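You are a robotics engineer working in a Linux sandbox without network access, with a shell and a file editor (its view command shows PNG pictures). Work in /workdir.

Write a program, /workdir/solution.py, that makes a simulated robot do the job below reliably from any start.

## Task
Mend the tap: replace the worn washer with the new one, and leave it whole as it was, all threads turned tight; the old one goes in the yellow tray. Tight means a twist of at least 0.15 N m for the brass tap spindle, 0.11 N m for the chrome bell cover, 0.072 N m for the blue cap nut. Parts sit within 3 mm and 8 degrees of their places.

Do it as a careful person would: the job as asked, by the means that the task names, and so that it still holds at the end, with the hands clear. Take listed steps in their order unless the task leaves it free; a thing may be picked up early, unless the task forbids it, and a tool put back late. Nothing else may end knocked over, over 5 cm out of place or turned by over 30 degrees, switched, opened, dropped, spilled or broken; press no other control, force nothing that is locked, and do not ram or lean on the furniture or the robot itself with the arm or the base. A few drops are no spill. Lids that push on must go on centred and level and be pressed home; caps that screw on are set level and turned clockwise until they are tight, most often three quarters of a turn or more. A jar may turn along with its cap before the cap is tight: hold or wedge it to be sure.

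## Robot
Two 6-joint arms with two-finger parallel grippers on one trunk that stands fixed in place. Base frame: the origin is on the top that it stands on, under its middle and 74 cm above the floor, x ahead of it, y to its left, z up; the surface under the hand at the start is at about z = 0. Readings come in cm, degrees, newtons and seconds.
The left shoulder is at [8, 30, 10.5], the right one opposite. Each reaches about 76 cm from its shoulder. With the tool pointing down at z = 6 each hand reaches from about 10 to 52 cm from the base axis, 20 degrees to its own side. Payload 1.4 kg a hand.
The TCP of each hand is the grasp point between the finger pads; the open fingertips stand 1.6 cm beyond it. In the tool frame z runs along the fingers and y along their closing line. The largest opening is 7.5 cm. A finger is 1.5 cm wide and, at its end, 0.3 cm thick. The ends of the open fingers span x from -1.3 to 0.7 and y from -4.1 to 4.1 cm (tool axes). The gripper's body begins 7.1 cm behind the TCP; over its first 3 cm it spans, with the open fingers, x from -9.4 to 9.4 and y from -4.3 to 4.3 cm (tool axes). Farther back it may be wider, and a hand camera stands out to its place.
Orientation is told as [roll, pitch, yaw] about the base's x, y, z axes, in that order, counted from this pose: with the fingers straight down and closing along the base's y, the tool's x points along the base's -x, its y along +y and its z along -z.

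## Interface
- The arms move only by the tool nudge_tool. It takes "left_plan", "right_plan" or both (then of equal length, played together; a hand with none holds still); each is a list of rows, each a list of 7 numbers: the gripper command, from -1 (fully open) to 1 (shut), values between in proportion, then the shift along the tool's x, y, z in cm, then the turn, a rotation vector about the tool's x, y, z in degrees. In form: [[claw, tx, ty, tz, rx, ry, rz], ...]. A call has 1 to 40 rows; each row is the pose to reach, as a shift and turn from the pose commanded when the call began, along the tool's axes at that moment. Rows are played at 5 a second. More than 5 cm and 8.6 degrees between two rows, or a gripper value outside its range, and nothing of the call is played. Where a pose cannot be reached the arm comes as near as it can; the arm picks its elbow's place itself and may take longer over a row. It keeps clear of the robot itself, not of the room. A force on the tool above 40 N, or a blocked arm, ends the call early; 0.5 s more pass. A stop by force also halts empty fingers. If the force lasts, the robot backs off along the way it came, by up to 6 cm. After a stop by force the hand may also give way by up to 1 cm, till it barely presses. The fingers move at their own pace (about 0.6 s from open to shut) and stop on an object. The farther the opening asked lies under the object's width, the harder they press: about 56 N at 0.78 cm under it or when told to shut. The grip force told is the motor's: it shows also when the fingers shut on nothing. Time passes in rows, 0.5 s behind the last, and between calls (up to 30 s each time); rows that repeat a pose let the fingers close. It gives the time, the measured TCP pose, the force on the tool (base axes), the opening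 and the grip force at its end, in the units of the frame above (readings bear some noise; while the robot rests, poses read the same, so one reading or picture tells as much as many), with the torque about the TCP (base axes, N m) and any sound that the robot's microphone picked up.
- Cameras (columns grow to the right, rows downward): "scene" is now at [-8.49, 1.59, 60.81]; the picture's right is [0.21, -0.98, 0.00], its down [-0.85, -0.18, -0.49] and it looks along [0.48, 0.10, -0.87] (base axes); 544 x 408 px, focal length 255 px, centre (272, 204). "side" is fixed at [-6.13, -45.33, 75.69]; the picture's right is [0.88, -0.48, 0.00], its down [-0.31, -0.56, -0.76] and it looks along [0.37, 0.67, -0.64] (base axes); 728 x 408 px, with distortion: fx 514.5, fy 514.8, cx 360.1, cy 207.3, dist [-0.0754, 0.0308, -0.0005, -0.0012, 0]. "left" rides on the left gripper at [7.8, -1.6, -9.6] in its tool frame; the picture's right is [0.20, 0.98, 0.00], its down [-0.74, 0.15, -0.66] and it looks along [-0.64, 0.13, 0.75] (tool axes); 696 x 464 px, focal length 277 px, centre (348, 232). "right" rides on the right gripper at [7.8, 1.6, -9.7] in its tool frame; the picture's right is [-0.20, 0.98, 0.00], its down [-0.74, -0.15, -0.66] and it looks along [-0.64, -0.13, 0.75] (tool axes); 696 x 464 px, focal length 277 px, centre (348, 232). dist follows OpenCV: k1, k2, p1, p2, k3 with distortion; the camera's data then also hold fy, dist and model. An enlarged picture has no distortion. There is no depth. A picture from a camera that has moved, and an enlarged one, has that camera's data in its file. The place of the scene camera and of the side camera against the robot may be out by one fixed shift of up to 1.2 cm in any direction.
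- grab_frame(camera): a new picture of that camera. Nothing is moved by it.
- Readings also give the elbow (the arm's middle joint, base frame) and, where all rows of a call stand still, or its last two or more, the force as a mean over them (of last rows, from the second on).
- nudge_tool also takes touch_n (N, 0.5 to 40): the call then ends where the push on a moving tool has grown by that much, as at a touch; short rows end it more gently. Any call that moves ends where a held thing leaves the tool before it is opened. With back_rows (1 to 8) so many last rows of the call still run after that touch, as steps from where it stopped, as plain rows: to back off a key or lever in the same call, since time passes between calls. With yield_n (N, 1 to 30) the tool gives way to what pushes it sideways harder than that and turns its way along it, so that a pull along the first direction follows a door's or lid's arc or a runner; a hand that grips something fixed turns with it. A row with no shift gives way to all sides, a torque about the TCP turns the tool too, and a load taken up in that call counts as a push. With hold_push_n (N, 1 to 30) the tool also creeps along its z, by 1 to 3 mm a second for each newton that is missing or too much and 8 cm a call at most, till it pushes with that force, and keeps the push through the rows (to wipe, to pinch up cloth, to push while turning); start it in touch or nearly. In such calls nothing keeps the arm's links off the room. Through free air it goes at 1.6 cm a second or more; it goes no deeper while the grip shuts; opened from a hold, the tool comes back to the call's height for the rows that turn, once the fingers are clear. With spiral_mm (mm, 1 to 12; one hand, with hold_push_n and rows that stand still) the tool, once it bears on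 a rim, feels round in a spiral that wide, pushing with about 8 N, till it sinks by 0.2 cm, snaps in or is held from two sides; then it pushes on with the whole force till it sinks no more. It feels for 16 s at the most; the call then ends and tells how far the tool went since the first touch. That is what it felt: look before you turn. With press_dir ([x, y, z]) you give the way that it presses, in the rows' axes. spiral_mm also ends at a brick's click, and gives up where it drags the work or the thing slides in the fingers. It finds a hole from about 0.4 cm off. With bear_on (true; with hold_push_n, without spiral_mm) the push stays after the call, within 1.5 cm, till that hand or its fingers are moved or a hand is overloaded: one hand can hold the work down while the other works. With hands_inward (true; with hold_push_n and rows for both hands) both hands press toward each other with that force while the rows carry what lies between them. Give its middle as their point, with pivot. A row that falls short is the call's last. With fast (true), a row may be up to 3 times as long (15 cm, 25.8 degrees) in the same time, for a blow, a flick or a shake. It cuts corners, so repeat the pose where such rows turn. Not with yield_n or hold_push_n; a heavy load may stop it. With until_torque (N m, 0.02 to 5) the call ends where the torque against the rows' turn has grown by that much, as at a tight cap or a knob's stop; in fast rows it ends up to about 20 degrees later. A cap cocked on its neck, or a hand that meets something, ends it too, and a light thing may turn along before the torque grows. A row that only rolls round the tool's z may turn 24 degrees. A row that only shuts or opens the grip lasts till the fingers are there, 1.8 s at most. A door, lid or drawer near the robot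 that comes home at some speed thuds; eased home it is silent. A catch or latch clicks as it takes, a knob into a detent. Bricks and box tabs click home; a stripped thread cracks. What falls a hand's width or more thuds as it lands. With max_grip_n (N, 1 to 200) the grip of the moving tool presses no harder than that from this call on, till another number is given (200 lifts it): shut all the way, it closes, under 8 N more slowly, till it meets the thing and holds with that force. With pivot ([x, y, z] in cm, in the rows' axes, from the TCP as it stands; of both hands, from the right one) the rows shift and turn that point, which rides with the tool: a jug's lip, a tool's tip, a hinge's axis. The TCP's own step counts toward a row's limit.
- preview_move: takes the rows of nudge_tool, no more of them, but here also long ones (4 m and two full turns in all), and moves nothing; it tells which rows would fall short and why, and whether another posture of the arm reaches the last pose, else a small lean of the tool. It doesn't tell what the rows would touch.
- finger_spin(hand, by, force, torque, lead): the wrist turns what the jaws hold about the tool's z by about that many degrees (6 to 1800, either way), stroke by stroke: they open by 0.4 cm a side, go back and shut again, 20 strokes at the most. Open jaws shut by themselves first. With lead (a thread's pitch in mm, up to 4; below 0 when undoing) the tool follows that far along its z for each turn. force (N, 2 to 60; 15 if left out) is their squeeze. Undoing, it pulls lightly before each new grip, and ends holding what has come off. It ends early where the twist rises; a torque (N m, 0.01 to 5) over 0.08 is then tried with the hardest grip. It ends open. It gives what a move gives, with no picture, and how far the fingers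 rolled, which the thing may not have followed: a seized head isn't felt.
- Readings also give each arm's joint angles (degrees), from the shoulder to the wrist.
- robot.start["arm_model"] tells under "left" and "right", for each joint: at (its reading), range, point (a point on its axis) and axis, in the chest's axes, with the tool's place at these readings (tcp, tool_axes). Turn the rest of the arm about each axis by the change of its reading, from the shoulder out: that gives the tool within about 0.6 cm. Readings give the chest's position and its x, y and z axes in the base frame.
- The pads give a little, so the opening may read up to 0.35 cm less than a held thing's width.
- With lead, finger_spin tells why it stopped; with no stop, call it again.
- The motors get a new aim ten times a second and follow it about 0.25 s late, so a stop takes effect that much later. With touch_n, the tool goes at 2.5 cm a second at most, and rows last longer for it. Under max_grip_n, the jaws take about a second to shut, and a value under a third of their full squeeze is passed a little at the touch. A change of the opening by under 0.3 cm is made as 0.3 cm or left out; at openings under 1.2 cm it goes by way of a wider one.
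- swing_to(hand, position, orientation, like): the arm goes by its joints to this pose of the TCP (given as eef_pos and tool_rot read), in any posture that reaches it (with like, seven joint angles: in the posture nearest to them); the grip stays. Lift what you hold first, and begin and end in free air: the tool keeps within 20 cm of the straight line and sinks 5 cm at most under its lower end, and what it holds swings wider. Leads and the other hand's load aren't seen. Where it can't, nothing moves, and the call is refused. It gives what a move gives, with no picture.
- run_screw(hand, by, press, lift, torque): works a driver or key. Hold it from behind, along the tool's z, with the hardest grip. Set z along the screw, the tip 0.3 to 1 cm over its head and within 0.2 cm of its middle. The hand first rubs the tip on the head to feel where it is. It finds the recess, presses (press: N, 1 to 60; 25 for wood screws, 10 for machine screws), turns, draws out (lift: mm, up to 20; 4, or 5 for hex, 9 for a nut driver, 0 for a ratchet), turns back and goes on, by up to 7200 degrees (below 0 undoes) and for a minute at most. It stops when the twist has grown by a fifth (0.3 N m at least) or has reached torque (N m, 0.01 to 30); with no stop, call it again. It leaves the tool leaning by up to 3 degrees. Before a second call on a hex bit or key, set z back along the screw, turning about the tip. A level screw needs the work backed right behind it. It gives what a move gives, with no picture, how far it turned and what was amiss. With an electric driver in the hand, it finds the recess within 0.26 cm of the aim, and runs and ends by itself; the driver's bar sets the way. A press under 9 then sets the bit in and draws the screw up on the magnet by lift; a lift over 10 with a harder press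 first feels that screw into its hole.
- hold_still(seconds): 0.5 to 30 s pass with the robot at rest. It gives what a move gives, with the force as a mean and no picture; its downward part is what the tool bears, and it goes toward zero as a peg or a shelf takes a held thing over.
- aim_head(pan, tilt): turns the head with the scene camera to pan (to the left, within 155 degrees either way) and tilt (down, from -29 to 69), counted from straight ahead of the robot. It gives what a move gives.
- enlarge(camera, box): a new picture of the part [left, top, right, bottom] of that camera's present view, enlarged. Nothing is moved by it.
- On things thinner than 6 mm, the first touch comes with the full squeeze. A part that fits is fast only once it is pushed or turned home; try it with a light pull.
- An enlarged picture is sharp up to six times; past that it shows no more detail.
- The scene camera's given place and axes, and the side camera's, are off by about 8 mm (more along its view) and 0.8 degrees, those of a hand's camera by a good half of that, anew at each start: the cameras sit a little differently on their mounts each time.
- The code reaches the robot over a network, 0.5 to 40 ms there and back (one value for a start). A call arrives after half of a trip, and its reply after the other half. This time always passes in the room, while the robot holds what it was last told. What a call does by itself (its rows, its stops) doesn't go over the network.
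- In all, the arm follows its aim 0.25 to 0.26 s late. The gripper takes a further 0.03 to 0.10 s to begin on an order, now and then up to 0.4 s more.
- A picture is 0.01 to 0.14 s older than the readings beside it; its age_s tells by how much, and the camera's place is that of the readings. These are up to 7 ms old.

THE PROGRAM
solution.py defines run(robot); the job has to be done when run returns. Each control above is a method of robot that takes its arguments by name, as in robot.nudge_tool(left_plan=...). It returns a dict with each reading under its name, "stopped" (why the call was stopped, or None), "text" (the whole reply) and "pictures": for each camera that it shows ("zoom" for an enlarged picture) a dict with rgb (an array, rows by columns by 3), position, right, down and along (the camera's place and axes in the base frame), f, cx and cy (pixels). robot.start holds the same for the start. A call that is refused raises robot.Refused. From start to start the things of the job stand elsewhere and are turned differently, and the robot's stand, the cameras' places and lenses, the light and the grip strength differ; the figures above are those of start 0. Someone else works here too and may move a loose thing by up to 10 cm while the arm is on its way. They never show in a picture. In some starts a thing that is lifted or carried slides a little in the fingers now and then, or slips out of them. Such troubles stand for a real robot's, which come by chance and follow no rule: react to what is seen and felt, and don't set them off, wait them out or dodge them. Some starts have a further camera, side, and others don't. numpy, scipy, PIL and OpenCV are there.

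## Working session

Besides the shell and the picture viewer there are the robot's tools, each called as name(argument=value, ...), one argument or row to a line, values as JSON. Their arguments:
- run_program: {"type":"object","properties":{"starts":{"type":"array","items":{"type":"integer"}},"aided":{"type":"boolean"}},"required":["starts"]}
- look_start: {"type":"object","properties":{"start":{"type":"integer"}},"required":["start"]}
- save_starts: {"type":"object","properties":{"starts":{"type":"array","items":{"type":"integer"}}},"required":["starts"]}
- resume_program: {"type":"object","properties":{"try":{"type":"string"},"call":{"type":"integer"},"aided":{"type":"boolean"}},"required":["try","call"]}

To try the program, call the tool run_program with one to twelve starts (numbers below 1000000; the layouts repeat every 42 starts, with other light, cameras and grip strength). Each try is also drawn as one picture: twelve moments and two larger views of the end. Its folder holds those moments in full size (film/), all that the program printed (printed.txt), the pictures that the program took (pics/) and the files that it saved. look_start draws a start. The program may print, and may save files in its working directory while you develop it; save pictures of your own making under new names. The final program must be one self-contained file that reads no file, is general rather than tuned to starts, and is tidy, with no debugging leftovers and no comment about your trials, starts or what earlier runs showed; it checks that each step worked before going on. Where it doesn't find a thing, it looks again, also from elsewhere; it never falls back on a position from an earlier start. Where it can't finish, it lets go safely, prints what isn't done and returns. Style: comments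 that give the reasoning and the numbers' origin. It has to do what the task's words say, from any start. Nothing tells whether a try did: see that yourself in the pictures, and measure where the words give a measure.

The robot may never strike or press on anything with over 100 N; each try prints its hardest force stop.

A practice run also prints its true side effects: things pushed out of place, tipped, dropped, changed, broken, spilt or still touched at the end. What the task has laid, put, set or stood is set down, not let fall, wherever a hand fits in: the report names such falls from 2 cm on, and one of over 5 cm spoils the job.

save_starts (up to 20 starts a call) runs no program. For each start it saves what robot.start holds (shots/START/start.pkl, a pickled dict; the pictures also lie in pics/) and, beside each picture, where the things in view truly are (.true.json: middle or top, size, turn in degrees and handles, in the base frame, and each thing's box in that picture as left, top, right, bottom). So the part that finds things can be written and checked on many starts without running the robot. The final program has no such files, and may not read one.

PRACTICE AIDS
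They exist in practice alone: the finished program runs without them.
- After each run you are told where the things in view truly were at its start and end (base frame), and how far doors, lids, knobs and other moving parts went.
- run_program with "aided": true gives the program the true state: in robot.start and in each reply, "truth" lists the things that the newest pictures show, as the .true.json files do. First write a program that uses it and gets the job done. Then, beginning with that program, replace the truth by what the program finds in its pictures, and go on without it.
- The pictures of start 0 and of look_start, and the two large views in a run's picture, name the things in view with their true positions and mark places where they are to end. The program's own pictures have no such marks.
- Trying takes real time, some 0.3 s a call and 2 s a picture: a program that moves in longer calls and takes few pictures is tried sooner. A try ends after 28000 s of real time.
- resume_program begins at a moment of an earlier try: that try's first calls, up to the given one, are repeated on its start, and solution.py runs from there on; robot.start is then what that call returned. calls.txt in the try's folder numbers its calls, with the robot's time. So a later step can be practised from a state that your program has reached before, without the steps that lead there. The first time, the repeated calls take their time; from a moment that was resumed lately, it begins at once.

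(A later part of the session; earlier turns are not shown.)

```bash
cd /workdir; cat src/c_vision.py
```

```text
# ------------------------------------------------------------------------------------------ vision

def camera_pose(picture):
    return frame(picture['position'], from_axes([picture[key] for key in ('right', 'down', 'along')]))


def chroma(rgb):
    """Red against green, green against blue, and brightness, as logarithms."""
    logs = np.log(rgb + 8.0)
    return logs[..., 0] - logs[..., 1], logs[..., 1] - logs[..., 2], logs[..., 1]


def likeness(rgb, colour):
    """From 0 to 1. Each ramp runs from near the beige table's value (0.08, 0.2, 5.2) to the colour's."""
    rg, gb, bright = chroma(rgb)
    if colour == 'green':
        return ramp(rg, -0.02, -0.14) * ramp(gb, -0.12, 0.03)
    if colour in ('brass', 'yellow'):
        return ramp(gb, 0.42, 0.75) * ramp(rg, 0.95, 0.7)
    if colour == 'blue':
        return ramp(gb, -0.05, -0.25)
    if colour == 'red':
        return ramp(rg, 0.65, 0.95) * ramp(gb, 0.9, 0.6)
    if colour == 'dark':
        return ramp(bright, 5.2, 4.4) * ramp(np.abs(rg - 0.05), 0.3, 0.15) * ramp(gb, 0.4, 0.2)
    if colour == 'table':
        return ramp(np.abs(rg - 0.09), 0.1, 0.05) * ramp(np.abs(gb - 0.23), 0.14, 0.08) * ramp(np.abs(bright - 4.85), 0.6, 0.5)
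    if colour == 'grey':
        return ramp(np.abs(rg - 0.05), 0.1, 0.06) * ramp(np.abs(gb - 0.08), 0.16, 0.1) * ramp(np.abs(bright - 4.7), 0.45, 0.3)
    return np.ones_like(rg)  # chrome mirrors anything


class View:
    """A picture with its camera's pose, and the (shape, pose) pairs that may stand in its way."""

    def __init__(self, picture, gains=1.0, pose=None, screens=()):
        self.picture, self.screens = picture, list(screens)
        self.gains = gains  #D
        self.pose = camera_pose(picture) if pose is None else pose
        self.f, self.centre = picture['f'], np.array([picture['cx'], picture['cy']]) - 0.5
        self.rgb = cv2.GaussianBlur((np.asarray(picture['rgb']) * gains).astype(np.float32), (0, 0), 0.7)
        self.size = np.array(self.rgb.shape[1::-1])

    def project(self, points):
        local = apply(inverse(self.pose), points)
        return local[..., :2] / np.maximum(local[..., 2:], 1e-3) * self.f + self.centre

    def holds(self, uv):
        return np.all((uv > 2) & (uv < self.size - 3), axis=-1)

    def shows(self, points, others=()):
        shown = self.holds(self.project(points))
        for shape, T in self.screens + list(others):
            back = inverse(T)
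            shown[shown] = ~shape.hides(apply(back, self.pose[:3, 3]), apply(back, points[shown]))
        return shown

    def colours(self, uv):
        uv = np.clip(uv, -1, self.size).astype(np.float32)
        return cv2.remap(self.rgb, uv[..., 0], uv[..., 1], cv2.INTER_LINEAR, borderMode=cv2.BORDER_REPLICATE)

    def box(self, point, half):
        """The part of the picture that shows half cm round a point; six times is the sharpest."""
        share = np.clip(2 * half * self.f / max(apply(inverse(self.pose), point)[2], 1.0) / self.size[1], 1 / 6, 1)
        corner = np.clip(self.project(point) - self.size * share / 2, 0, self.size * (1 - share))
        return [int(v) for v in (*corner, *(corner + self.size * share))]

    def from_above(self, centre, half, z, cell, others=()):
        """Map of the level z, true to scale: its points, their colours, and which of them show."""
        steps = np.arange(-half, half, cell)
        points = grid(centre[0] + steps, centre[1] + steps, [z])[:, :, 0]
        return points, self.colours(self.project(points)), self.shows(points, others)

    def balance(self, centre, half):
        """Gains that give the table round centre its usual beige, whatever the light and the camera."""
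        _, rgb, shown = self.from_above(centre, half, 0, 0.5)
        rg, gb, bright = chroma(rgb)
        table = shown & (np.abs(rg - 0.08) < 0.12) & (np.abs(gb - 0.21) < 0.09) & (bright > 4.6)
        return np.array([188, 173, 140]) / np.median(rgb[table], axis=0) if table.sum() > 100 else np.ones(3)


def summits(score, apart, count):
    """Indices of the highest local peaks, best first."""
    peaks = np.argwhere((score == cv2.dilate(score, np.ones((apart, apart)))) & (score > 0))
    return [tuple(p) for p in peaks[np.argsort(-score[tuple(peaks.T)])[:count]]]


def find_oblongs(view, colour, size, centre, half):
    """Flat oblongs of that colour on the table: (score, pose), best first. A whole one scores about 1."""
    cell = 0.4
    points, rgb, shown = view.from_above(centre, half, 1.0, cell)
    votes = ((2 * likeness(rgb, colour) - 1) * shown).astype(np.float32)
    reach = int((np.hypot(*size) / 2 + 3) / cell)
    steps = cell * np.arange(-reach, reach + 1)
    yaws, scores = np.arange(0, 180, 5), []
    for yaw in yaws:
        outside = (np.abs(grid(steps, steps, [0])[:, :, 0] @ rot(yaw * Z))[..., :2] - np.divide(size, 2)).max(-1)
        # The colour inside counts for it, and so does its lack in a 2 cm border.
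        kernel = (outside < 0) * 0.7 / (outside < 0).sum()
        border = (outside > 0.5) & (outside < 2.5)
        kernel = (kernel - border * 0.3 / border.sum()).astype(np.float32)
        scores.append(cv2.filter2D(votes, -1, kernel, borderType=cv2.BORDER_CONSTANT))
    best, which = np.max(scores, axis=0), np.argmax(scores, axis=0)
    return [(best[p], upright(points[p] - Z, yaws[which[p]])) for p in summits(best, 21, 2)]


def oddities(view, centre, half, others):
    """Map of what stands out from its ground: its points, their colours, the ground's, and by how much."""
    points, rgb, shown = view.from_above(centre, half, 1.0, 0.2, others)
    soft = 15 * np.sqrt(np.minimum(rgb, 280))
    ground = cv2.medianBlur(soft.astype(np.uint8), 45)  # 9 cm, more than the longest part
    shown = cv2.erode(shown.astype(np.uint8), np.ones((5, 5)))
    return points, rgb, (ground / 15.0) ** 2, np.linalg.norm(soft - ground, axis=2) * shown


class Samples:
    """The edge points that a view shows of a group of (shape, place in the group) at pose T."""

    def __init__(self, view, group, T, others, step=4):
        eye, placed, columns = view.pose[:3, 3], [(shape, T @ place) for shape, place in group], []
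        for shape, W in placed:
            points, along, outward, outline, colour = shape.edges(apply(inverse(W), eye), step / view.f)
            columns.append(np.c_[apply(W, points), along @ W[:3, :3].T, outward @ W[:3, :3].T, outline, colour])
            columns[-1] = np.c_[columns[-1], shape.last[0], shape.last[1], np.full(len(points), len(columns) - 1)]  #D
        c = np.vstack(columns)
        c = c[view.shows(c[:, :3], placed + list(others))]
        self.ident = c[:, 11:14]  #D
        uv = view.project(c[:, :3])
        tangent, outward = (view.project(c[:, :3] + 0.01 * c[:, k:k + 3]) - uv for k in (3, 6))
        normal = unit(np.c_[tangent[:, 1], -tangent[:, 0]])
        self.normal = normal * np.where((outward * normal).sum(1, keepdims=True) < 0, -1, 1)
        self.view, self.local = view, apply(inverse(T), c[:, :3])
        self.outline, self.colour = c[:, 9] > 0, c[:, 10].astype(int)

    def strength(self, uv, reach):
        """Along each normal: how strong an edge is there, and how well its inside has the right colour."""
        width = 1 if reach < 10 else 2
        s = np.arange(-reach - 3 * width, reach + 3 * width + 1)
        rgb = self.view.colours(uv[:, None] + s[None, :, None] * self.normal[:, None])
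        k = np.arange(3 * width, 3 * width + 2 * reach + 1)

        def both_sides(values, n):
            sums = np.cumsum(np.concatenate([0 * values[:, :1], values], axis=1), axis=1)
            return (sums[:, k] - sums[:, k - n]) / n, (sums[:, k + n + 1] - sums[:, k + 1]) / n
        step = np.linalg.norm(np.subtract(*both_sides(np.sqrt(rgb + 10.0), width)), axis=2)
        step = step / (step + 1.2)  # saturates, so that a glint doesn't outweigh a true edge
        like = np.ones(rgb.shape[:2], np.float32)
        for colour in np.unique(self.colour):
            like[self.colour == colour] = likeness(rgb[self.colour == colour], COLOURS[colour])
        inside, outside = both_sides(like, 3 * width)
        return step * np.where(self.outline[:, None], 0.1 + 0.5 * inside + 0.9 * np.maximum(inside - outside, 0),
                               0.1 + 0.4 * np.minimum(inside, outside))

    def match(self, T, reach):
        """Gives each point the likeliest edge within reach pixels as its target."""
        uv = self.view.project(apply(T, self.local))
        score, s = self.strength(uv, reach), np.arange(-reach + 1, reach)
        peak = (score[:, 1:-1] >= score[:, :-2]) & (score[:, 1:-1] >= score[:, 2:])
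        n, k = np.arange(len(uv)), np.argmax(peak * score[:, 1:-1] * np.exp(-0.5 * (s / (0.8 * reach)) ** 2), axis=1)
        low, top, high = score[n, k], score[n, k + 1], score[n, k + 2]
        offset = s[k] + np.clip(0.5 * (high - low) / np.maximum(2 * top - low - high, 1e-6), -0.5, 0.5)
        self.target = uv + offset[:, None] * self.normal
        self.weight = peak[n, k] * np.maximum(top - 0.1, 0) ** 2 * self.view.holds(self.target)

    def error(self, T):
        return ((self.view.project(apply(T, self.local)) - self.target) * self.normal).sum(-1)

    def shifts(self, T, span, count):
        """The likeliest shifts of the whole outline in the picture, up to span pixels."""
        pad, uv = span + 5, self.view.project(apply(T, self.local))
        total = np.zeros((2 * span + 1, 2 * span + 1), np.float32)

        def padded(image, blur):
            return np.pad(cv2.GaussianBlur(image.astype(np.float32), (0, 0), blur), pad, 'edge')

        def window(image, at):
            u, v = np.round(at).astype(int) + pad
            return image[v - span:v + span + 1, u - span:u + span + 1]
        for colour in np.unique(self.colour[self.outline]):
            mine = np.flatnonzero(self.outline & (self.colour == colour))
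            if COLOURS[colour] == 'chrome':  # only the edges' direction can be relied on
                down, right = np.gradient(padded(np.sqrt(self.view.rgb.mean(2)), 1.0))
                for at, n in zip(uv[mine], self.normal[mine]):
                    a, b = window(right, at), window(down, at)
                    total += 0.5 * (a * n[0] + b * n[1]) ** 2 / (a * a + b * b + 0.01) / np.sqrt(len(mine))
            else:
                like = padded(likeness(self.view.rgb, COLOURS[colour]), 2.0)
                for at, n in zip(uv[mine], self.normal[mine]):
                    total += (window(like, at - 3 * n) - window(like, at + 3 * n)) / np.sqrt(len(mine))
        total = cv2.GaussianBlur(total, (0, 0), 1.0)
        return [np.array(p[::-1]) - span for p in summits(total - 0.5 * total.max(), 9, count)]


class Guess:
    """A group of shapes thought to be at a pose, give or take sigma: shifts along and turns about the
    axes of the frame `about`. Fitting moves it by x; quality is the share of its edges that are seen."""

    def __init__(self, group, pose, about, sigma, others=()):
        self.group, self.first, self.about, self.others = group, pose, about, others
        self.sigma, self.x, self.quality = np.asarray(sigma, float), np.zeros(6), 0.0

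    @property
    def pose(self):
        return self.moved(self.x)

    def moved(self, x):
        return self.about @ frame(x[:3], rot(x[3:])) @ inverse(self.about) @ self.first

    def fit(self, views, reaches=(8, 5, 3, 3)):
        """Draws the edges to those of the pictures, with less and less regard for far ones."""
        self.quality = 0.0
        for reach in reaches:
            sets = [s for s in (Samples(v, self.group, self.pose, self.others) for v in views) if len(s.local) > 5]
            if not sets:
                return self
            for s in sets:
                s.match(self.pose, reach)
            x0, weight = self.x, np.concatenate([s.weight for s in sets])
            e0, *nudged = (np.concatenate([s.error(T) for s in sets])
                           for T in map(self.moved, x0 + 0.01 * np.eye(7, 6, -1)))
            J = (np.array(nudged) - e0).T / 0.01
            for scale in np.geomspace(0.6 * reach, 0.2 * reach, 6):
                e = e0 + J @ (self.x - x0)
                w = weight / (1 + (e / scale) ** 2) ** 2 / (2 * scale) ** 2
                self.x = self.x - np.linalg.solve(J.T @ (J * w[:, None]) + np.diag(self.sigma ** -2),
                                                  J.T @ (w * e) + self.x / self.sigma ** 2)
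        self.quality = np.mean((np.abs(e0 + J @ (self.x - x0)) < 1.6) & (weight > 0.01))
        return self

    def search(self, views, span, count=3):
        """Like fit, from the likeliest places up to span pixels off in the first view."""
        samples = Samples(views[0], self.group, self.first, self.others)
        if len(samples.local) < 6:
            return self

        def spot(x):
            return views[0].project(apply(self.moved(x), samples.local.mean(0)))
        home, tries = spot(np.zeros(6)), []
        J = np.stack([(spot(d) - home) / 0.01 for d in 0.01 * np.eye(6)], axis=1) * self.sigma
        for shift in samples.shifts(self.first, span, count) or [np.zeros(2)]:
            self.x = np.zeros(6)
            for _ in range(2):
                self.x = self.x + self.sigma * (np.linalg.pinv(J) @ (home + shift - spot(self.x)))
            tries.append((self.fit(views[:1], (16, 12, 8, 5, 3)).quality, self.x))
        self.x = max(tries, key=lambda t: t[0])[1]
        return self.fit(views)


def best(guesses):
    return max(guesses, key=lambda g: g.quality)


def alone(shape):
    return [(shape, np.eye(4))]
```

```bash
cd /workdir; cat src/d_arm.py
```

```text
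# --------------------------------------------------------------------------------------------- arm

PAD = np.array([0.1, 0.0, 1.1])  # where things are gripped, in tool axes: just short of the fingertips


def hand_at(point, yaw, lean):
    """The tool's pose with the pads at point and the fingers leaning from the plumb line toward yaw."""
    R = rot(yaw * Z) @ rot([0, -lean, 0]) @ DOWN
    return frame(point - R @ PAD, R)


def between(start, end, step, turn):
    """Poses that lead from start to end, at most step cm and turn degrees apart."""
    d = gap(end, start)
    n = 1 + int(max(np.linalg.norm(d[:3]) / step, np.linalg.norm(d[3:]) / turn))
    return [plus(start, d * k / n) for k in range(1, n + 1)]


class Chain:
    """The arm's six joints, from the model that the robot gives."""

    def __init__(self, model, chest):
        self.used = [j for j, (low, high) in enumerate(model['range']) if high > low]
        self.zero, self.limits, points, axes = (np.array(model[key], float)[self.used]
                                                for key in ('at', 'range', 'point', 'axis'))
        self.points, self.axes = points + chest, unit(axes)
        self.home = frame(np.add(model['tcp'], chest), from_axes(model['tool_axes']))

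    def forward(self, q):
        """The tool's pose, and a point on each joint's axis and its direction."""
        T, points, axes = np.eye(4), [], []
        for axis, point, angle in zip(self.axes, self.points, q - self.zero):
            points.append(apply(T, point))
            axes.append(T[:3, :3] @ axis)
            T = T @ frame(point, rot(axis * angle)) @ frame(-point)
        return T @ self.home, np.array(points), np.array(axes)

    def tool(self, q):
        return self.forward(q)[0]

    def inverse(self, T, q):
        for _ in range(40):
            now, points, axes = self.forward(q)
            error = gap(T, now)
            if np.abs(error).max() < 1e-4:
                return q
            J = np.c_[np.radians(np.cross(axes, now[:3, 3] - points)), axes].T
            step = np.linalg.solve(J.T @ J + 1e-5 * np.eye(6), J.T @ error)
            q = q + step * min(1.0, 20 / np.abs(step).max())
        return None


class Arm:
    """The left arm. It takes and gives true poses: those of the joints' readings plus their offsets."""

    def __init__(self, robot):
        self.robot, self.reply = robot, robot.start
        self.chain = Chain(robot.start['arm_model']['left'], np.array(robot.start['chest position']))
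        self.base = self.chain.points[0] * [1, 1, 0]
        self.offsets, self.sent, self.opening = np.zeros(6), self.read(), self.width()

    def read(self):
        roll, pitch, yaw = self.reply['left_tool_rot']
        return frame(self.reply['left_eef_pos'], rot([0, 0, yaw]) @ rot([0, pitch, 0]) @ rot([roll, 0, 0]) @ DOWN)

    def width(self):
        return self.reply['left_grip_width']

    def twist(self):
        """Torque against a clockwise turn."""
        return self.reply['left_moment'][2]

    def joints(self, told):
        q = np.array(self.reply['left_joint angles'])[self.chain.used]
        exact = self.chain.inverse(told, q)
        return q if exact is None else exact

    def corrected(self, told):
        return self.chain.tool(self.joints(told) + self.offsets)

    def pose(self):
        return self.corrected(self.read())

    def aim(self):
        return self.corrected(self.sent)

    def bearing(self, point):
        return np.degrees(np.arctan2(*(point - self.base)[1::-1]))

    def radius(self, point):
        return np.linalg.norm((point - self.base)[..., :2], axis=-1)

    def solve(self, T, margin=2.0):
        """The readings for pose T with the elbow up, or None if a joint gets within margin of its stop."""
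        q = self.chain.inverse(T, np.array([-self.bearing(T[:3, 3]), 15, 80, 65, 90, 0]))
        low, high = self.chain.limits.T + self.offsets
        return q - self.offsets if q is not None and np.all((q > low + margin) & (q < high - margin)) else None

    def reaches(self, *poses):
        return all(self.solve(T) is not None for T in poses)

    def reachable(self, T):
        """T, tipped outward about the pads as far as the wrist needs: it can't point down when high up."""
        pad = apply(T, PAD)
        for extra in range(0, 60, 2):
            tipped = frame(pad, rot(extra * heading(self.bearing(pad) - 90))) @ frame(-pad) @ T
            if self.reaches(tipped):
                return tipped
        raise Mishap('a place is out of reach')

    def play(self, poses, opening=None, **options):
        """One row for each pose. Tells whether the torque stop has ended it; any other stop is a mishap."""
        openings = np.broadcast_to(self.opening if opening is None else opening, len(poses))
        rows = []
        for T, width in zip(poses, openings):
            q = self.solve(T, 0.0)
            if q is None:
                raise Mishap('a pose is out of reach')
            order = self.chain.tool(q)
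            step = inverse(self.sent) @ order
            rows.append([float(v) for v in (1 - width / 3.75, *step[:3, 3], *rotvec(step[:3, :3]))])
        try:
            self.reply = self.robot.nudge_tool(left_plan=rows, **options)
        except self.robot.Refused as refusal:
            raise Mishap(f'a move was refused: {refusal}')
        self.sent, self.opening, stopped = order, float(openings[-1]), self.reply['stopped']
        if 'short' in self.reply['text']: note('SHORT', self.reply['text'][:300])  #D
        astray = np.linalg.norm(gap(self.read(), order)[:3]) > 2.0  # the softness gives 1 cm at most
        if stopped or astray:
            self.trim()
            if 'torque' not in (stopped or ''):
                raise Mishap(stopped or 'the hand did not get to its place')
        return bool(stopped)

    def move(self, *goals, step=3.5, opening=None):
        poses = [self.aim()]
        for goal in goals:
            poses += between(poses[-1], goal, step, 7.5)
        poses = poses[1:] + poses[-1:]
        for k in range(0, len(poses), 40):
            self.play(poses[k:k + 40], opening)

    def grip(self, opening, **options):
        self.play([self.aim()] * 2, opening, **options)

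    def trim(self):
        """Counts further moves from where the hand is. In free air that cancels its sag."""
        self.sent = self.read()

    def settle(self, goal, tries=2, step=3.5):
        """Goes to goal in free air. Corrections come from above, as a move of 1 mm sticks in the joints."""
        self.move(goal, step=step)
        for _ in range(tries):
            if np.abs(gap(goal, self.pose())[:3]).max() < 0.05:
                break
            self.trim()
            self.play([raised(goal, 0.3), goal, goal])

    def rise(self, by, step=0.4):
        """Aims so much above the hand's present height, and tells how far the hand went."""
        before, aim = self.pose()[2, 3], self.aim()
        self.move(raised(aim, before + by - aim[2, 3]), step=step)
        return self.pose()[2, 3] - before

    def hand(self, tool, width):
        """(shape, pose) of the fingers and the palm."""
        return [(FINGERS[0], tool @ frame([0, width / 2, 0])), (FINGERS[1], tool @ frame([0, -width / 2, 0])),
                (PALM, tool)]

    def links(self):
        """Rough (shape, pose) of the arm, for what it hides from the scene camera."""
        tool, points, _ = self.chain.forward(self.joints(self.read()) + self.offsets)
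        ends = [self.base, *points[1:4], apply(tool, -4 * Z)]
        return [(LINK, frame(a + t * (b - a))) for a, b in zip(ends, ends[1:]) for t in np.linspace(0, 1, 5)]
```

```bash
cd /workdir; cat src/e_world.py
```

```text
# ------------------------------------------------------------------------------------------- world

@dataclass(eq=False)
class Part:
    """Heights are those of the part's underside above the table, but for grip."""
    name: str
    shape: Shape
    colour: str
    seat: float           # on the whole tap
    grip: float           # where the pads hold it, above its underside
    width: float          # between the pads there
    opening: float        # of the fingers that come for it
    period: float = 0     # turn after which it looks the same; 0 for a round part
    ledges: tuple = ()    # where it may catch on its way onto the tap
    mouth: float = 0      # where its thread starts
    pitch: float = 0
    tight: float = 0
    on_tap: object = None  # its pose in the tap's frame, while it is on there
    pose: object = None    # its pose while it stands or lies loose
    near: object = None    # where to look first when neither is known

    def grip_yaw(self, pose, wanted):
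        """The hand's yaw nearest to the wanted one that meets two flats, or goes between the arms."""
        return wanted + wrap(yaw_of(pose) + self.period / 2 - wanted, self.period) if self.period else wanted

    def turns(self, count):
        return self.period * (np.arange(count) - count // 2) / count if self.period else [0.0]


WORK = np.array([30.0, 10.0, 0.0])  # the middle of the table that the left arm reaches
PLATE, TRAY = (14.0, 12.5), (12.0, 10.0)
FROM_AFAR = [2, 2, 1, 0.4, 0.4, 6]  # how far the scene camera may be out, in shifts and turns


class World:
    """What is known of the things, and the ways to find out. Places are in the arm's calibrated frame."""

    def __init__(self, robot):
        self.robot, self.arm = robot, Arm(robot)
        self.cap = Part('cap nut', CAP, 'blue', 13.3, 0.75, 2.0, 3.6, mouth=13.79, pitch=0.08, tight=0.072)
        self.handle = Part('handle', HANDLE, 'chrome', 12.1, 0.75, 2.6, 5.0, 90, (14.0, 12.95))
        self.bell = Part('bell cover', BELL, 'chrome', 6.2, 1.25, 4.3, 6.0, 0, (9.3, 8.4, 7.4), 6.66, 0.15, 0.11)
        self.spindle = Part('spindle', SPINDLE, 'brass', 6.4, 1.6, 2.37, 4.2, 60, (9.0,), 7.02, 0.15, 0.15)
        self.worn = Part('worn washer', WORN, 'dark', 5.55, 2.65, 0.6, 2.6, ledges=(7.0,))
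        self.new = Part('new washer', NEW, 'red', 5.55, 2.65, 0.6, 2.6, ledges=(7.0,))
        self.parts = [self.cap, self.handle, self.bell, self.spindle, self.worn, self.new]
        for part in self.parts[:-1]:
            part.on_tap = frame(part.seat * Z)
        self.tap = self.tray = self.square = None  # the square's pose is in the tap's frame
        self.held = self.hold = None  # a part, and its pose in the tool's frame
        self.used_spots, self.credit = [], np.array([0.1, 0.0, 0.0])
        self.told_mount = inverse(self.arm.read()) @ camera_pose(robot.start['pictures']['left'])
        self.mount, self.scene_error = self.told_mount, np.eye(4)
        self.gains = {'scene': View(robot.start['pictures']['scene']).balance(WORK, 18), 'left': 1.0}

    def stack(self, but=None):
        return alone(HOLDER) + [(p.shape, p.on_tap) for p in self.parts if p.on_tap is not None and p is not but]

    def top(self, but=None):
        return max(T[2, 3] + shape.height for shape, T in self.stack(but))

    def axis(self, height):
        return apply(self.tap, height * Z)

    def carried(self):
        return self.arm.pose() @ self.hold

    def foot(self):
        return apply(inverse(self.tap), self.carried()[:3, 3])[2]

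    def things(self, but=None):
        """(shape, pose) of all that is known, apart from one part, or from the 'tap' with all on it."""
        found = [(p.shape, p.pose) for p in self.parts if p.pose is not None and p is not but]
        if self.tap is not None and but != 'tap':
            found += [(shape, self.tap @ T) for shape, T in self.stack(but)]
        if self.held not in (None, but):
            found.append((self.held.shape, self.carried()))
        return found

    def clearance(self, tool, opening, part):
        """How near the hand would come to the other things, to the arm's own base or, fingers apart, the table."""
        body = apply(tool, BODY)
        hand = np.vstack([body] + [apply(T, shape.cloud) for shape, T in self.arm.hand(tool, opening)[:2]])
        others = cKDTree(np.vstack([apply(T, shape.cloud) for shape, T in self.things(part)]))
        return min(others.query(hand)[0].min(), self.arm.radius(body).min() - 6.0, body[:, 2].min() - 0.5)

    def travel(self, goal, opening=None):
        """Up, across at a height that clears the tap and a standing spindle by 2 cm, and down."""
        arm = self.arm
        clear = max(self.top(), SPINDLE.height) + 2.1 + (self.held.grip if self.held else 0)
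        start, end = (raised(T, max(0.0, clear - apply(T, PAD)[2])) for T in (arm.aim(), goal))
        arm.move(*map(arm.reachable, [start, *between(start, end, 7, 15), goal]), opening=opening)

    # Pictures.

    def view(self, camera, picture, whole=None):
        arm = self.arm
        if camera == 'scene':
            view = View(picture, self.gains[camera], self.scene_error @ camera_pose(picture), arm.links())
        else:
            tool = arm.corrected(camera_pose(picture) @ inverse(self.told_mount))
            view = View(picture, self.gains[camera], tool @ self.mount, arm.hand(tool, arm.width()))
        view.camera, view.whole = camera, whole or view
        return view

    def look(self, camera='left'):
        return self.view(camera, self.robot.grab_frame(camera=camera)['pictures'][camera])

    def closer(self, view, point, half):
        reply = self.robot.enlarge(camera=view.camera, box=view.whole.box(point, half))
        return self.view(view.camera, reply['pictures']['zoom'], view.whole)

    def overviews(self, near, cameras=('scene', 'left')):
        """Views of the table round a place: from where the arm is, then from others, so that it hides other parts."""
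        arm = self.arm
        for turn in (None, 40, -35, 0, 75, -70):
            if turn is not None:
                bearing = np.clip(arm.bearing(near) + turn, -80, 75)
                self.travel(hand_at(arm.base + 22 * heading(bearing) + 18 * Z, bearing - 0.6 * turn, 10))
            for camera in cameras:
                view = self.look(camera)
                yield self.closer(view, near, 36) if camera == 'scene' else view

    # The tap.

    def find_tap(self):
        """Looks for the green plate, and tries the tap on it all four ways round."""
        for view in self.overviews(WORK):
            for _, plate in find_oblongs(view, 'green', PLATE, WORK, 32):
                close = self.closer(view, plate[:3, 3] + 6 * Z, 12)
                guess = best(Guess(self.stack(), plate @ upright(yaw=turn), plate, FROM_AFAR, self.things('tap'))
                             .search([close], 40, 2) for turn in (0, 90, 180, 270))
                log('find_tap', guess, [close])  #D
                if guess.quality > 0.6:
                    self.tap = upright(guess.pose[:3, 3] * [1, 1, 0], yaw_of(guess.pose))
                    return
        raise GiveUp('the tap is nowhere to be seen')

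    def align_scene(self):
        """Corrects the scene camera's pose, so that it shows the tap where the hand camera does."""
        for view in self.overviews(self.axis(0), ['scene']):
            close = self.closer(view, self.axis(6), 12)
            guess = Guess(self.stack(), self.tap, self.tap, FROM_AFAR).search([close], 70)
            log('scene', guess, [close])  #D
            if guess.quality > 0.6:
                self.scene_error = self.tap @ inverse(guess.pose) @ self.scene_error
                return
        raise TapMoved('the scene camera does not show the tap')

    def see_tap(self, height):
        """Refits the tap. Gives the views: the whole picture, and a close one of that height."""
        wide, first = self.look(), upright(self.tap[:3, 3], yaw_of(self.tap))
        guess = Guess(self.stack(), first, frame(self.axis(8)), [1.5, 1.5, 0.3, 0.5, 0.5, 5], self.things('tap'))
        if guess.search([wide], 25).quality < 0.4:
            log('tap lost', guess, [wide])  #D
            raise TapMoved('the tap is not where it was')
        views = [wide, self.closer(wide, apply(guess.pose, height * Z), 3.5)]
        self.tap = guess.fit(views, (6, 4, 3)).pose
        log('tap', guess, views)  #D
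        return views

    def survey(self):
        """Calibrates the hand camera's mount and the joints' offsets from four views of the tap."""
        arm, seen = self.arm, []
        for back, height, turn in ((6, 18.5, 0), (2, 18, -50), (2, 18, 50), (7, 15, 0)):
            bearing = arm.bearing(self.axis(0))
            self.travel(hand_at(self.axis(height) - back * heading(bearing), bearing + turn, 26), 7.5)
            view = self.look()
            if not seen:
                self.gains['left'] = self.gains['left'] * view.balance(self.axis(0), 13)
                view, tips = self.view('left', view.picture), self.closer(view, apply(arm.pose(), 0.5 * Z), 3.4)
            guess = best(Guess(self.stack(), self.tap @ upright(yaw=turn), arm.pose(), [1.2] * 3 + [4] * 3)
                         .search([view], 70, 4) for turn in ([0] if seen else [0, 90, 180, 270]))
            log('survey', guess, [view])  #D
            if guess.quality < 0.45:
                raise TapMoved('the hand camera does not show the tap')
            seen.append((view, arm.joints(arm.read()), inverse(guess.pose) @ view.pose))
            self.tap = upright(apply(guess.pose, 10 * Z) * [1, 1, 0], yaw_of(guess.pose))
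        self.find_fingers([view for view, _, _ in seen] + [tips])

        def misfit(x):  # a view is good to 0.1 cm and 0.35 degrees; the offsets are a few degrees
            tap = upright([x[6], x[7], 0], x[8])
            return np.concatenate([gap(arm.chain.tool(q + x[:6]), tap @ camera @ inverse(self.mount))
                                   / ([0.1] * 3 + [0.35] * 3) for _, q, camera in seen] + [x[:6] / 2.5])
        found = least_squares(misfit, np.r_[np.zeros(6), self.axis(0)[:2], yaw_of(self.tap)], loss='soft_l1', f_scale=2)
        note('offsets', found.x, 'cost', found.cost)  #D
        if found.cost > 40:
            raise TapMoved('the views of the tap do not agree')
        arm.offsets, self.tap = found.x[:6], upright([*found.x[6:8], 0], found.x[8])

    def find_fingers(self, views):
        """The fingers, 7.5 cm apart, tell where the camera sits on the hand. Its depth is the least sure."""
        views = [View(v.picture, self.gains['left'], self.told_mount, alone(ROOTS)) for v in views]
        fingers, ray = self.arm.hand(np.eye(4), self.arm.width())[:2], unit(PAD - self.told_mount[:3, 3])
        guess = best(Guess(fingers, frame(depth * ray), self.told_mount, [0.35] * 3 + [0.3] * 3)
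                     .search(views[k:] + views[:k], 20, 1) for depth in (-1, -0.5, 0, 0.5, 1) for k in (0, 1))
        log('fingers', guess, views)  #D
        if guess.quality < 0.6:
            raise Mishap('the hand camera does not show the fingertips')
        self.mount = inverse(guess.pose) @ self.told_mount

    # The parts.

    def see_on_tap(self, part, heights):
        """Tells whether the part is on the tap near one of these heights, and if so notes how."""
        views = self.see_tap(np.mean(heights) + min(part.shape.height / 2 + 1.5, 2.5) - 1)
        play = 0.1 if part in (self.new, self.worn) else 0.04
        yaw = 0.0 if part.on_tap is None else yaw_of(part.on_tap)
        guess = best(Guess(alone(part.shape), self.tap @ upright(z * Z, yaw + turn), frame(self.axis(z)),
                           [play, play, 0.3, 0.5, 0.5, 10 if part.period else 0.01], self.things(part))
                     .fit(views, (12, 8, 5, 3)) for z in heights for turn in part.turns(3))
        log('on tap', guess, views, part)  #D
        if guess.quality > 0.4:
            T = inverse(self.tap) @ guess.pose
            part.on_tap = upright(T[2, 3] * Z, yaw_of(T))
        return guess.quality > 0.4

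    def see_held(self, views=None):
        """Refits the held part. It is taken to have slid only if that fits clearly better."""
        part, pose = self.held, self.carried()
        if views is None:
            wide = self.look()
            views = [wide, self.closer(wide, apply(pose, part.shape.middle), 4.5)]
        tool = views[0].pose @ inverse(self.mount)
        about, spin = upright(apply(tool, PAD), yaw_of(tool)), 8 if part.period else 0.01

        def attempt(tip, sigma, span):
            start = about @ frame(R=rot([0, tip, 0])) @ inverse(about) @ tool @ self.hold
            return Guess(alone(part.shape), start, about, sigma, self.things(part)).search(views, span)
        guess = attempt(0, [0.4, 0.12, 0.4, 1.0, 1.5, spin], 15)
        if guess.quality < 0.75:
            slid = best(attempt(tip, [0.8, 0.12, 0.8, 2.0, 8.0, spin], 25) for tip in (-15, 0, 15))
            note('slid?', guess.quality, slid.quality, slid.x)  #D
            guess = slid if slid.quality > guess.quality + 0.12 else guess
        log('held', guess, views, part)  #D
        if guess.quality > 0.35:
            self.hold = inverse(tool) @ guess.pose

    def see_loose(self, part):
        """Refits a loose part with the hand camera, and tells how far it was off."""
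        wide, tilt = self.look(), 0.7 if tilt_of(part.pose) < 10 else 6
        guess = Guess(alone(part.shape), part.pose, frame(apply(part.pose, part.grip * Z)),
                      [1.5, 1.5, 0.3, tilt, tilt, 8 if part.period or tilt > 1 else 0.01], self.things(part))
        guess.search([wide], 45)
        close = self.closer(wide, apply(guess.pose, part.shape.middle), 4.5)
        guess.fit([wide, close])
        log('loose', guess, [wide, close], part)  #D
        if guess.quality < 0.4:
            part.near, part.pose = part.pose[:3, 3], None
            raise Mishap(f'the {part.name} is not where it was')
        part.pose = guess.pose
        return np.linalg.norm(guess.x[:2])

    def find(self, part):
        """Searches the table for a part: what stands out there is enlarged and tried in each way it can rest."""
        near = (self.arm.base + [22, 0, 0] if part.near is None else part.near) * [1, 1, 0]
        for view in self.overviews(near):
            for place in self.suspects(view, part, near):
                close = self.closer(view, place + Z, part.shape.size * 0.6 + 2)
                guess = best(Guess(alone(part.shape), pose, frame(place + Z), [1.5, 1.5, 0.3, tilt, tilt, 15],
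                                   self.things(part)).search([close], 60, 2) for pose, tilt in rests(part, place))
                log('find', guess, [close], part)  #D
                if guess.quality > 0.55:
                    part.pose = guess.pose
                    return
        raise GiveUp(f'the {part.name} is nowhere to be seen')

    def suspects(self, view, part, near):
        """What stands out in the part's colour, on the table, a tray or the plate: not the leaflet's drawings."""
        points, rgb, ground, odd = oddities(view, near, 30, self.things(part))
        like = likeness(rgb, part.colour)
        if part.colour == 'chrome':
            like = 1 - np.max([likeness(rgb, colour) for colour in ('green', 'yellow', 'blue', 'red')], axis=0)
        on_plate = np.all(np.abs(apply(inverse(self.tap), points)[..., :2]) < np.divide(PLATE, 2), axis=2)
        plain = np.max([on_plate] + [likeness(ground, colour) for colour in ('table', 'grey', 'yellow')], axis=0)
        score = cv2.GaussianBlur((np.minimum(odd, 60) * like).astype(np.float32), (0, 0), part.shape.size)
        score = (score * (plain > 0.3) * (self.arm.radius(points) > 9) - 4) * np.exp(-np.linalg.norm(points - near, axis=2) / 20)
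        log_view('suspects', view, part, near, self.things(part), [(points[p][:2], round(float(score[p]), 1)) for p in summits(score, 21, 3)])  #D
        # The plate is 1.35 high; elsewhere the floor is the table or a tray's, 0.5 above it.
        return [points[p] * [1, 1, 0] + (1.35 if on_plate[p] else 0.25) * Z for p in summits(score, 21, 3)]

    # Places to put things.

    def find_tray(self):
        for view in self.overviews(WORK + [0, -15, 0]):
            for score, tray in find_oblongs(view, 'yellow', TRAY, WORK + [0, -15, 0], 30):
                note('tray', score, tray[:3, 3], yaw_of(tray))  #D
                if score > 0.6:
                    self.tray = tray
                    return
        raise GiveUp('the yellow tray is nowhere to be seen')

    def free_spots(self):
        """Places with 5 cm of bare table all round, nearest to the tap first; 8 cm toward the tall leaflet."""
        tap = self.axis(0)
        for view in self.overviews(tap, ['scene']):
            points, rgb, shown = view.from_above(tap, 40, 0, 0.4, self.things())
            bare = np.pad(shown & (likeness(cv2.medianBlur(rgb, 3), 'table') > 0.5), 1).astype(np.uint8)
            room = 0.4 * cv2.distanceTransform(bare, cv2.DIST_L2, 5)[1:-1, 1:-1]
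            radius = self.arm.radius(points)
            clear = (room > np.where(points[..., 0] < tap[0] + 3, 5, 8)) & (np.linalg.norm(points - tap, axis=2) > 14)
            log_map('spots', rgb, bare[1:-1, 1:-1], clear & (radius > 21) & (radius < 47))  #D
            yield from sorted(points[clear & (radius > 21) & (radius < 47)][::7], key=lambda p: np.linalg.norm(p - tap))


def rests(part, place):
    """The poses in which a part may rest with its middle over place, and by how much their tilt is unsure."""
    poses = [(upright(yaw=turn), 0.7) for turn in part.turns(3)]
    for T, tilt in poses:
        points = apply(T, part.shape.cloud)
        yield frame(place - [*apply(T, part.shape.middle)[:2], points[:, 2].min()]) @ T, tilt
```

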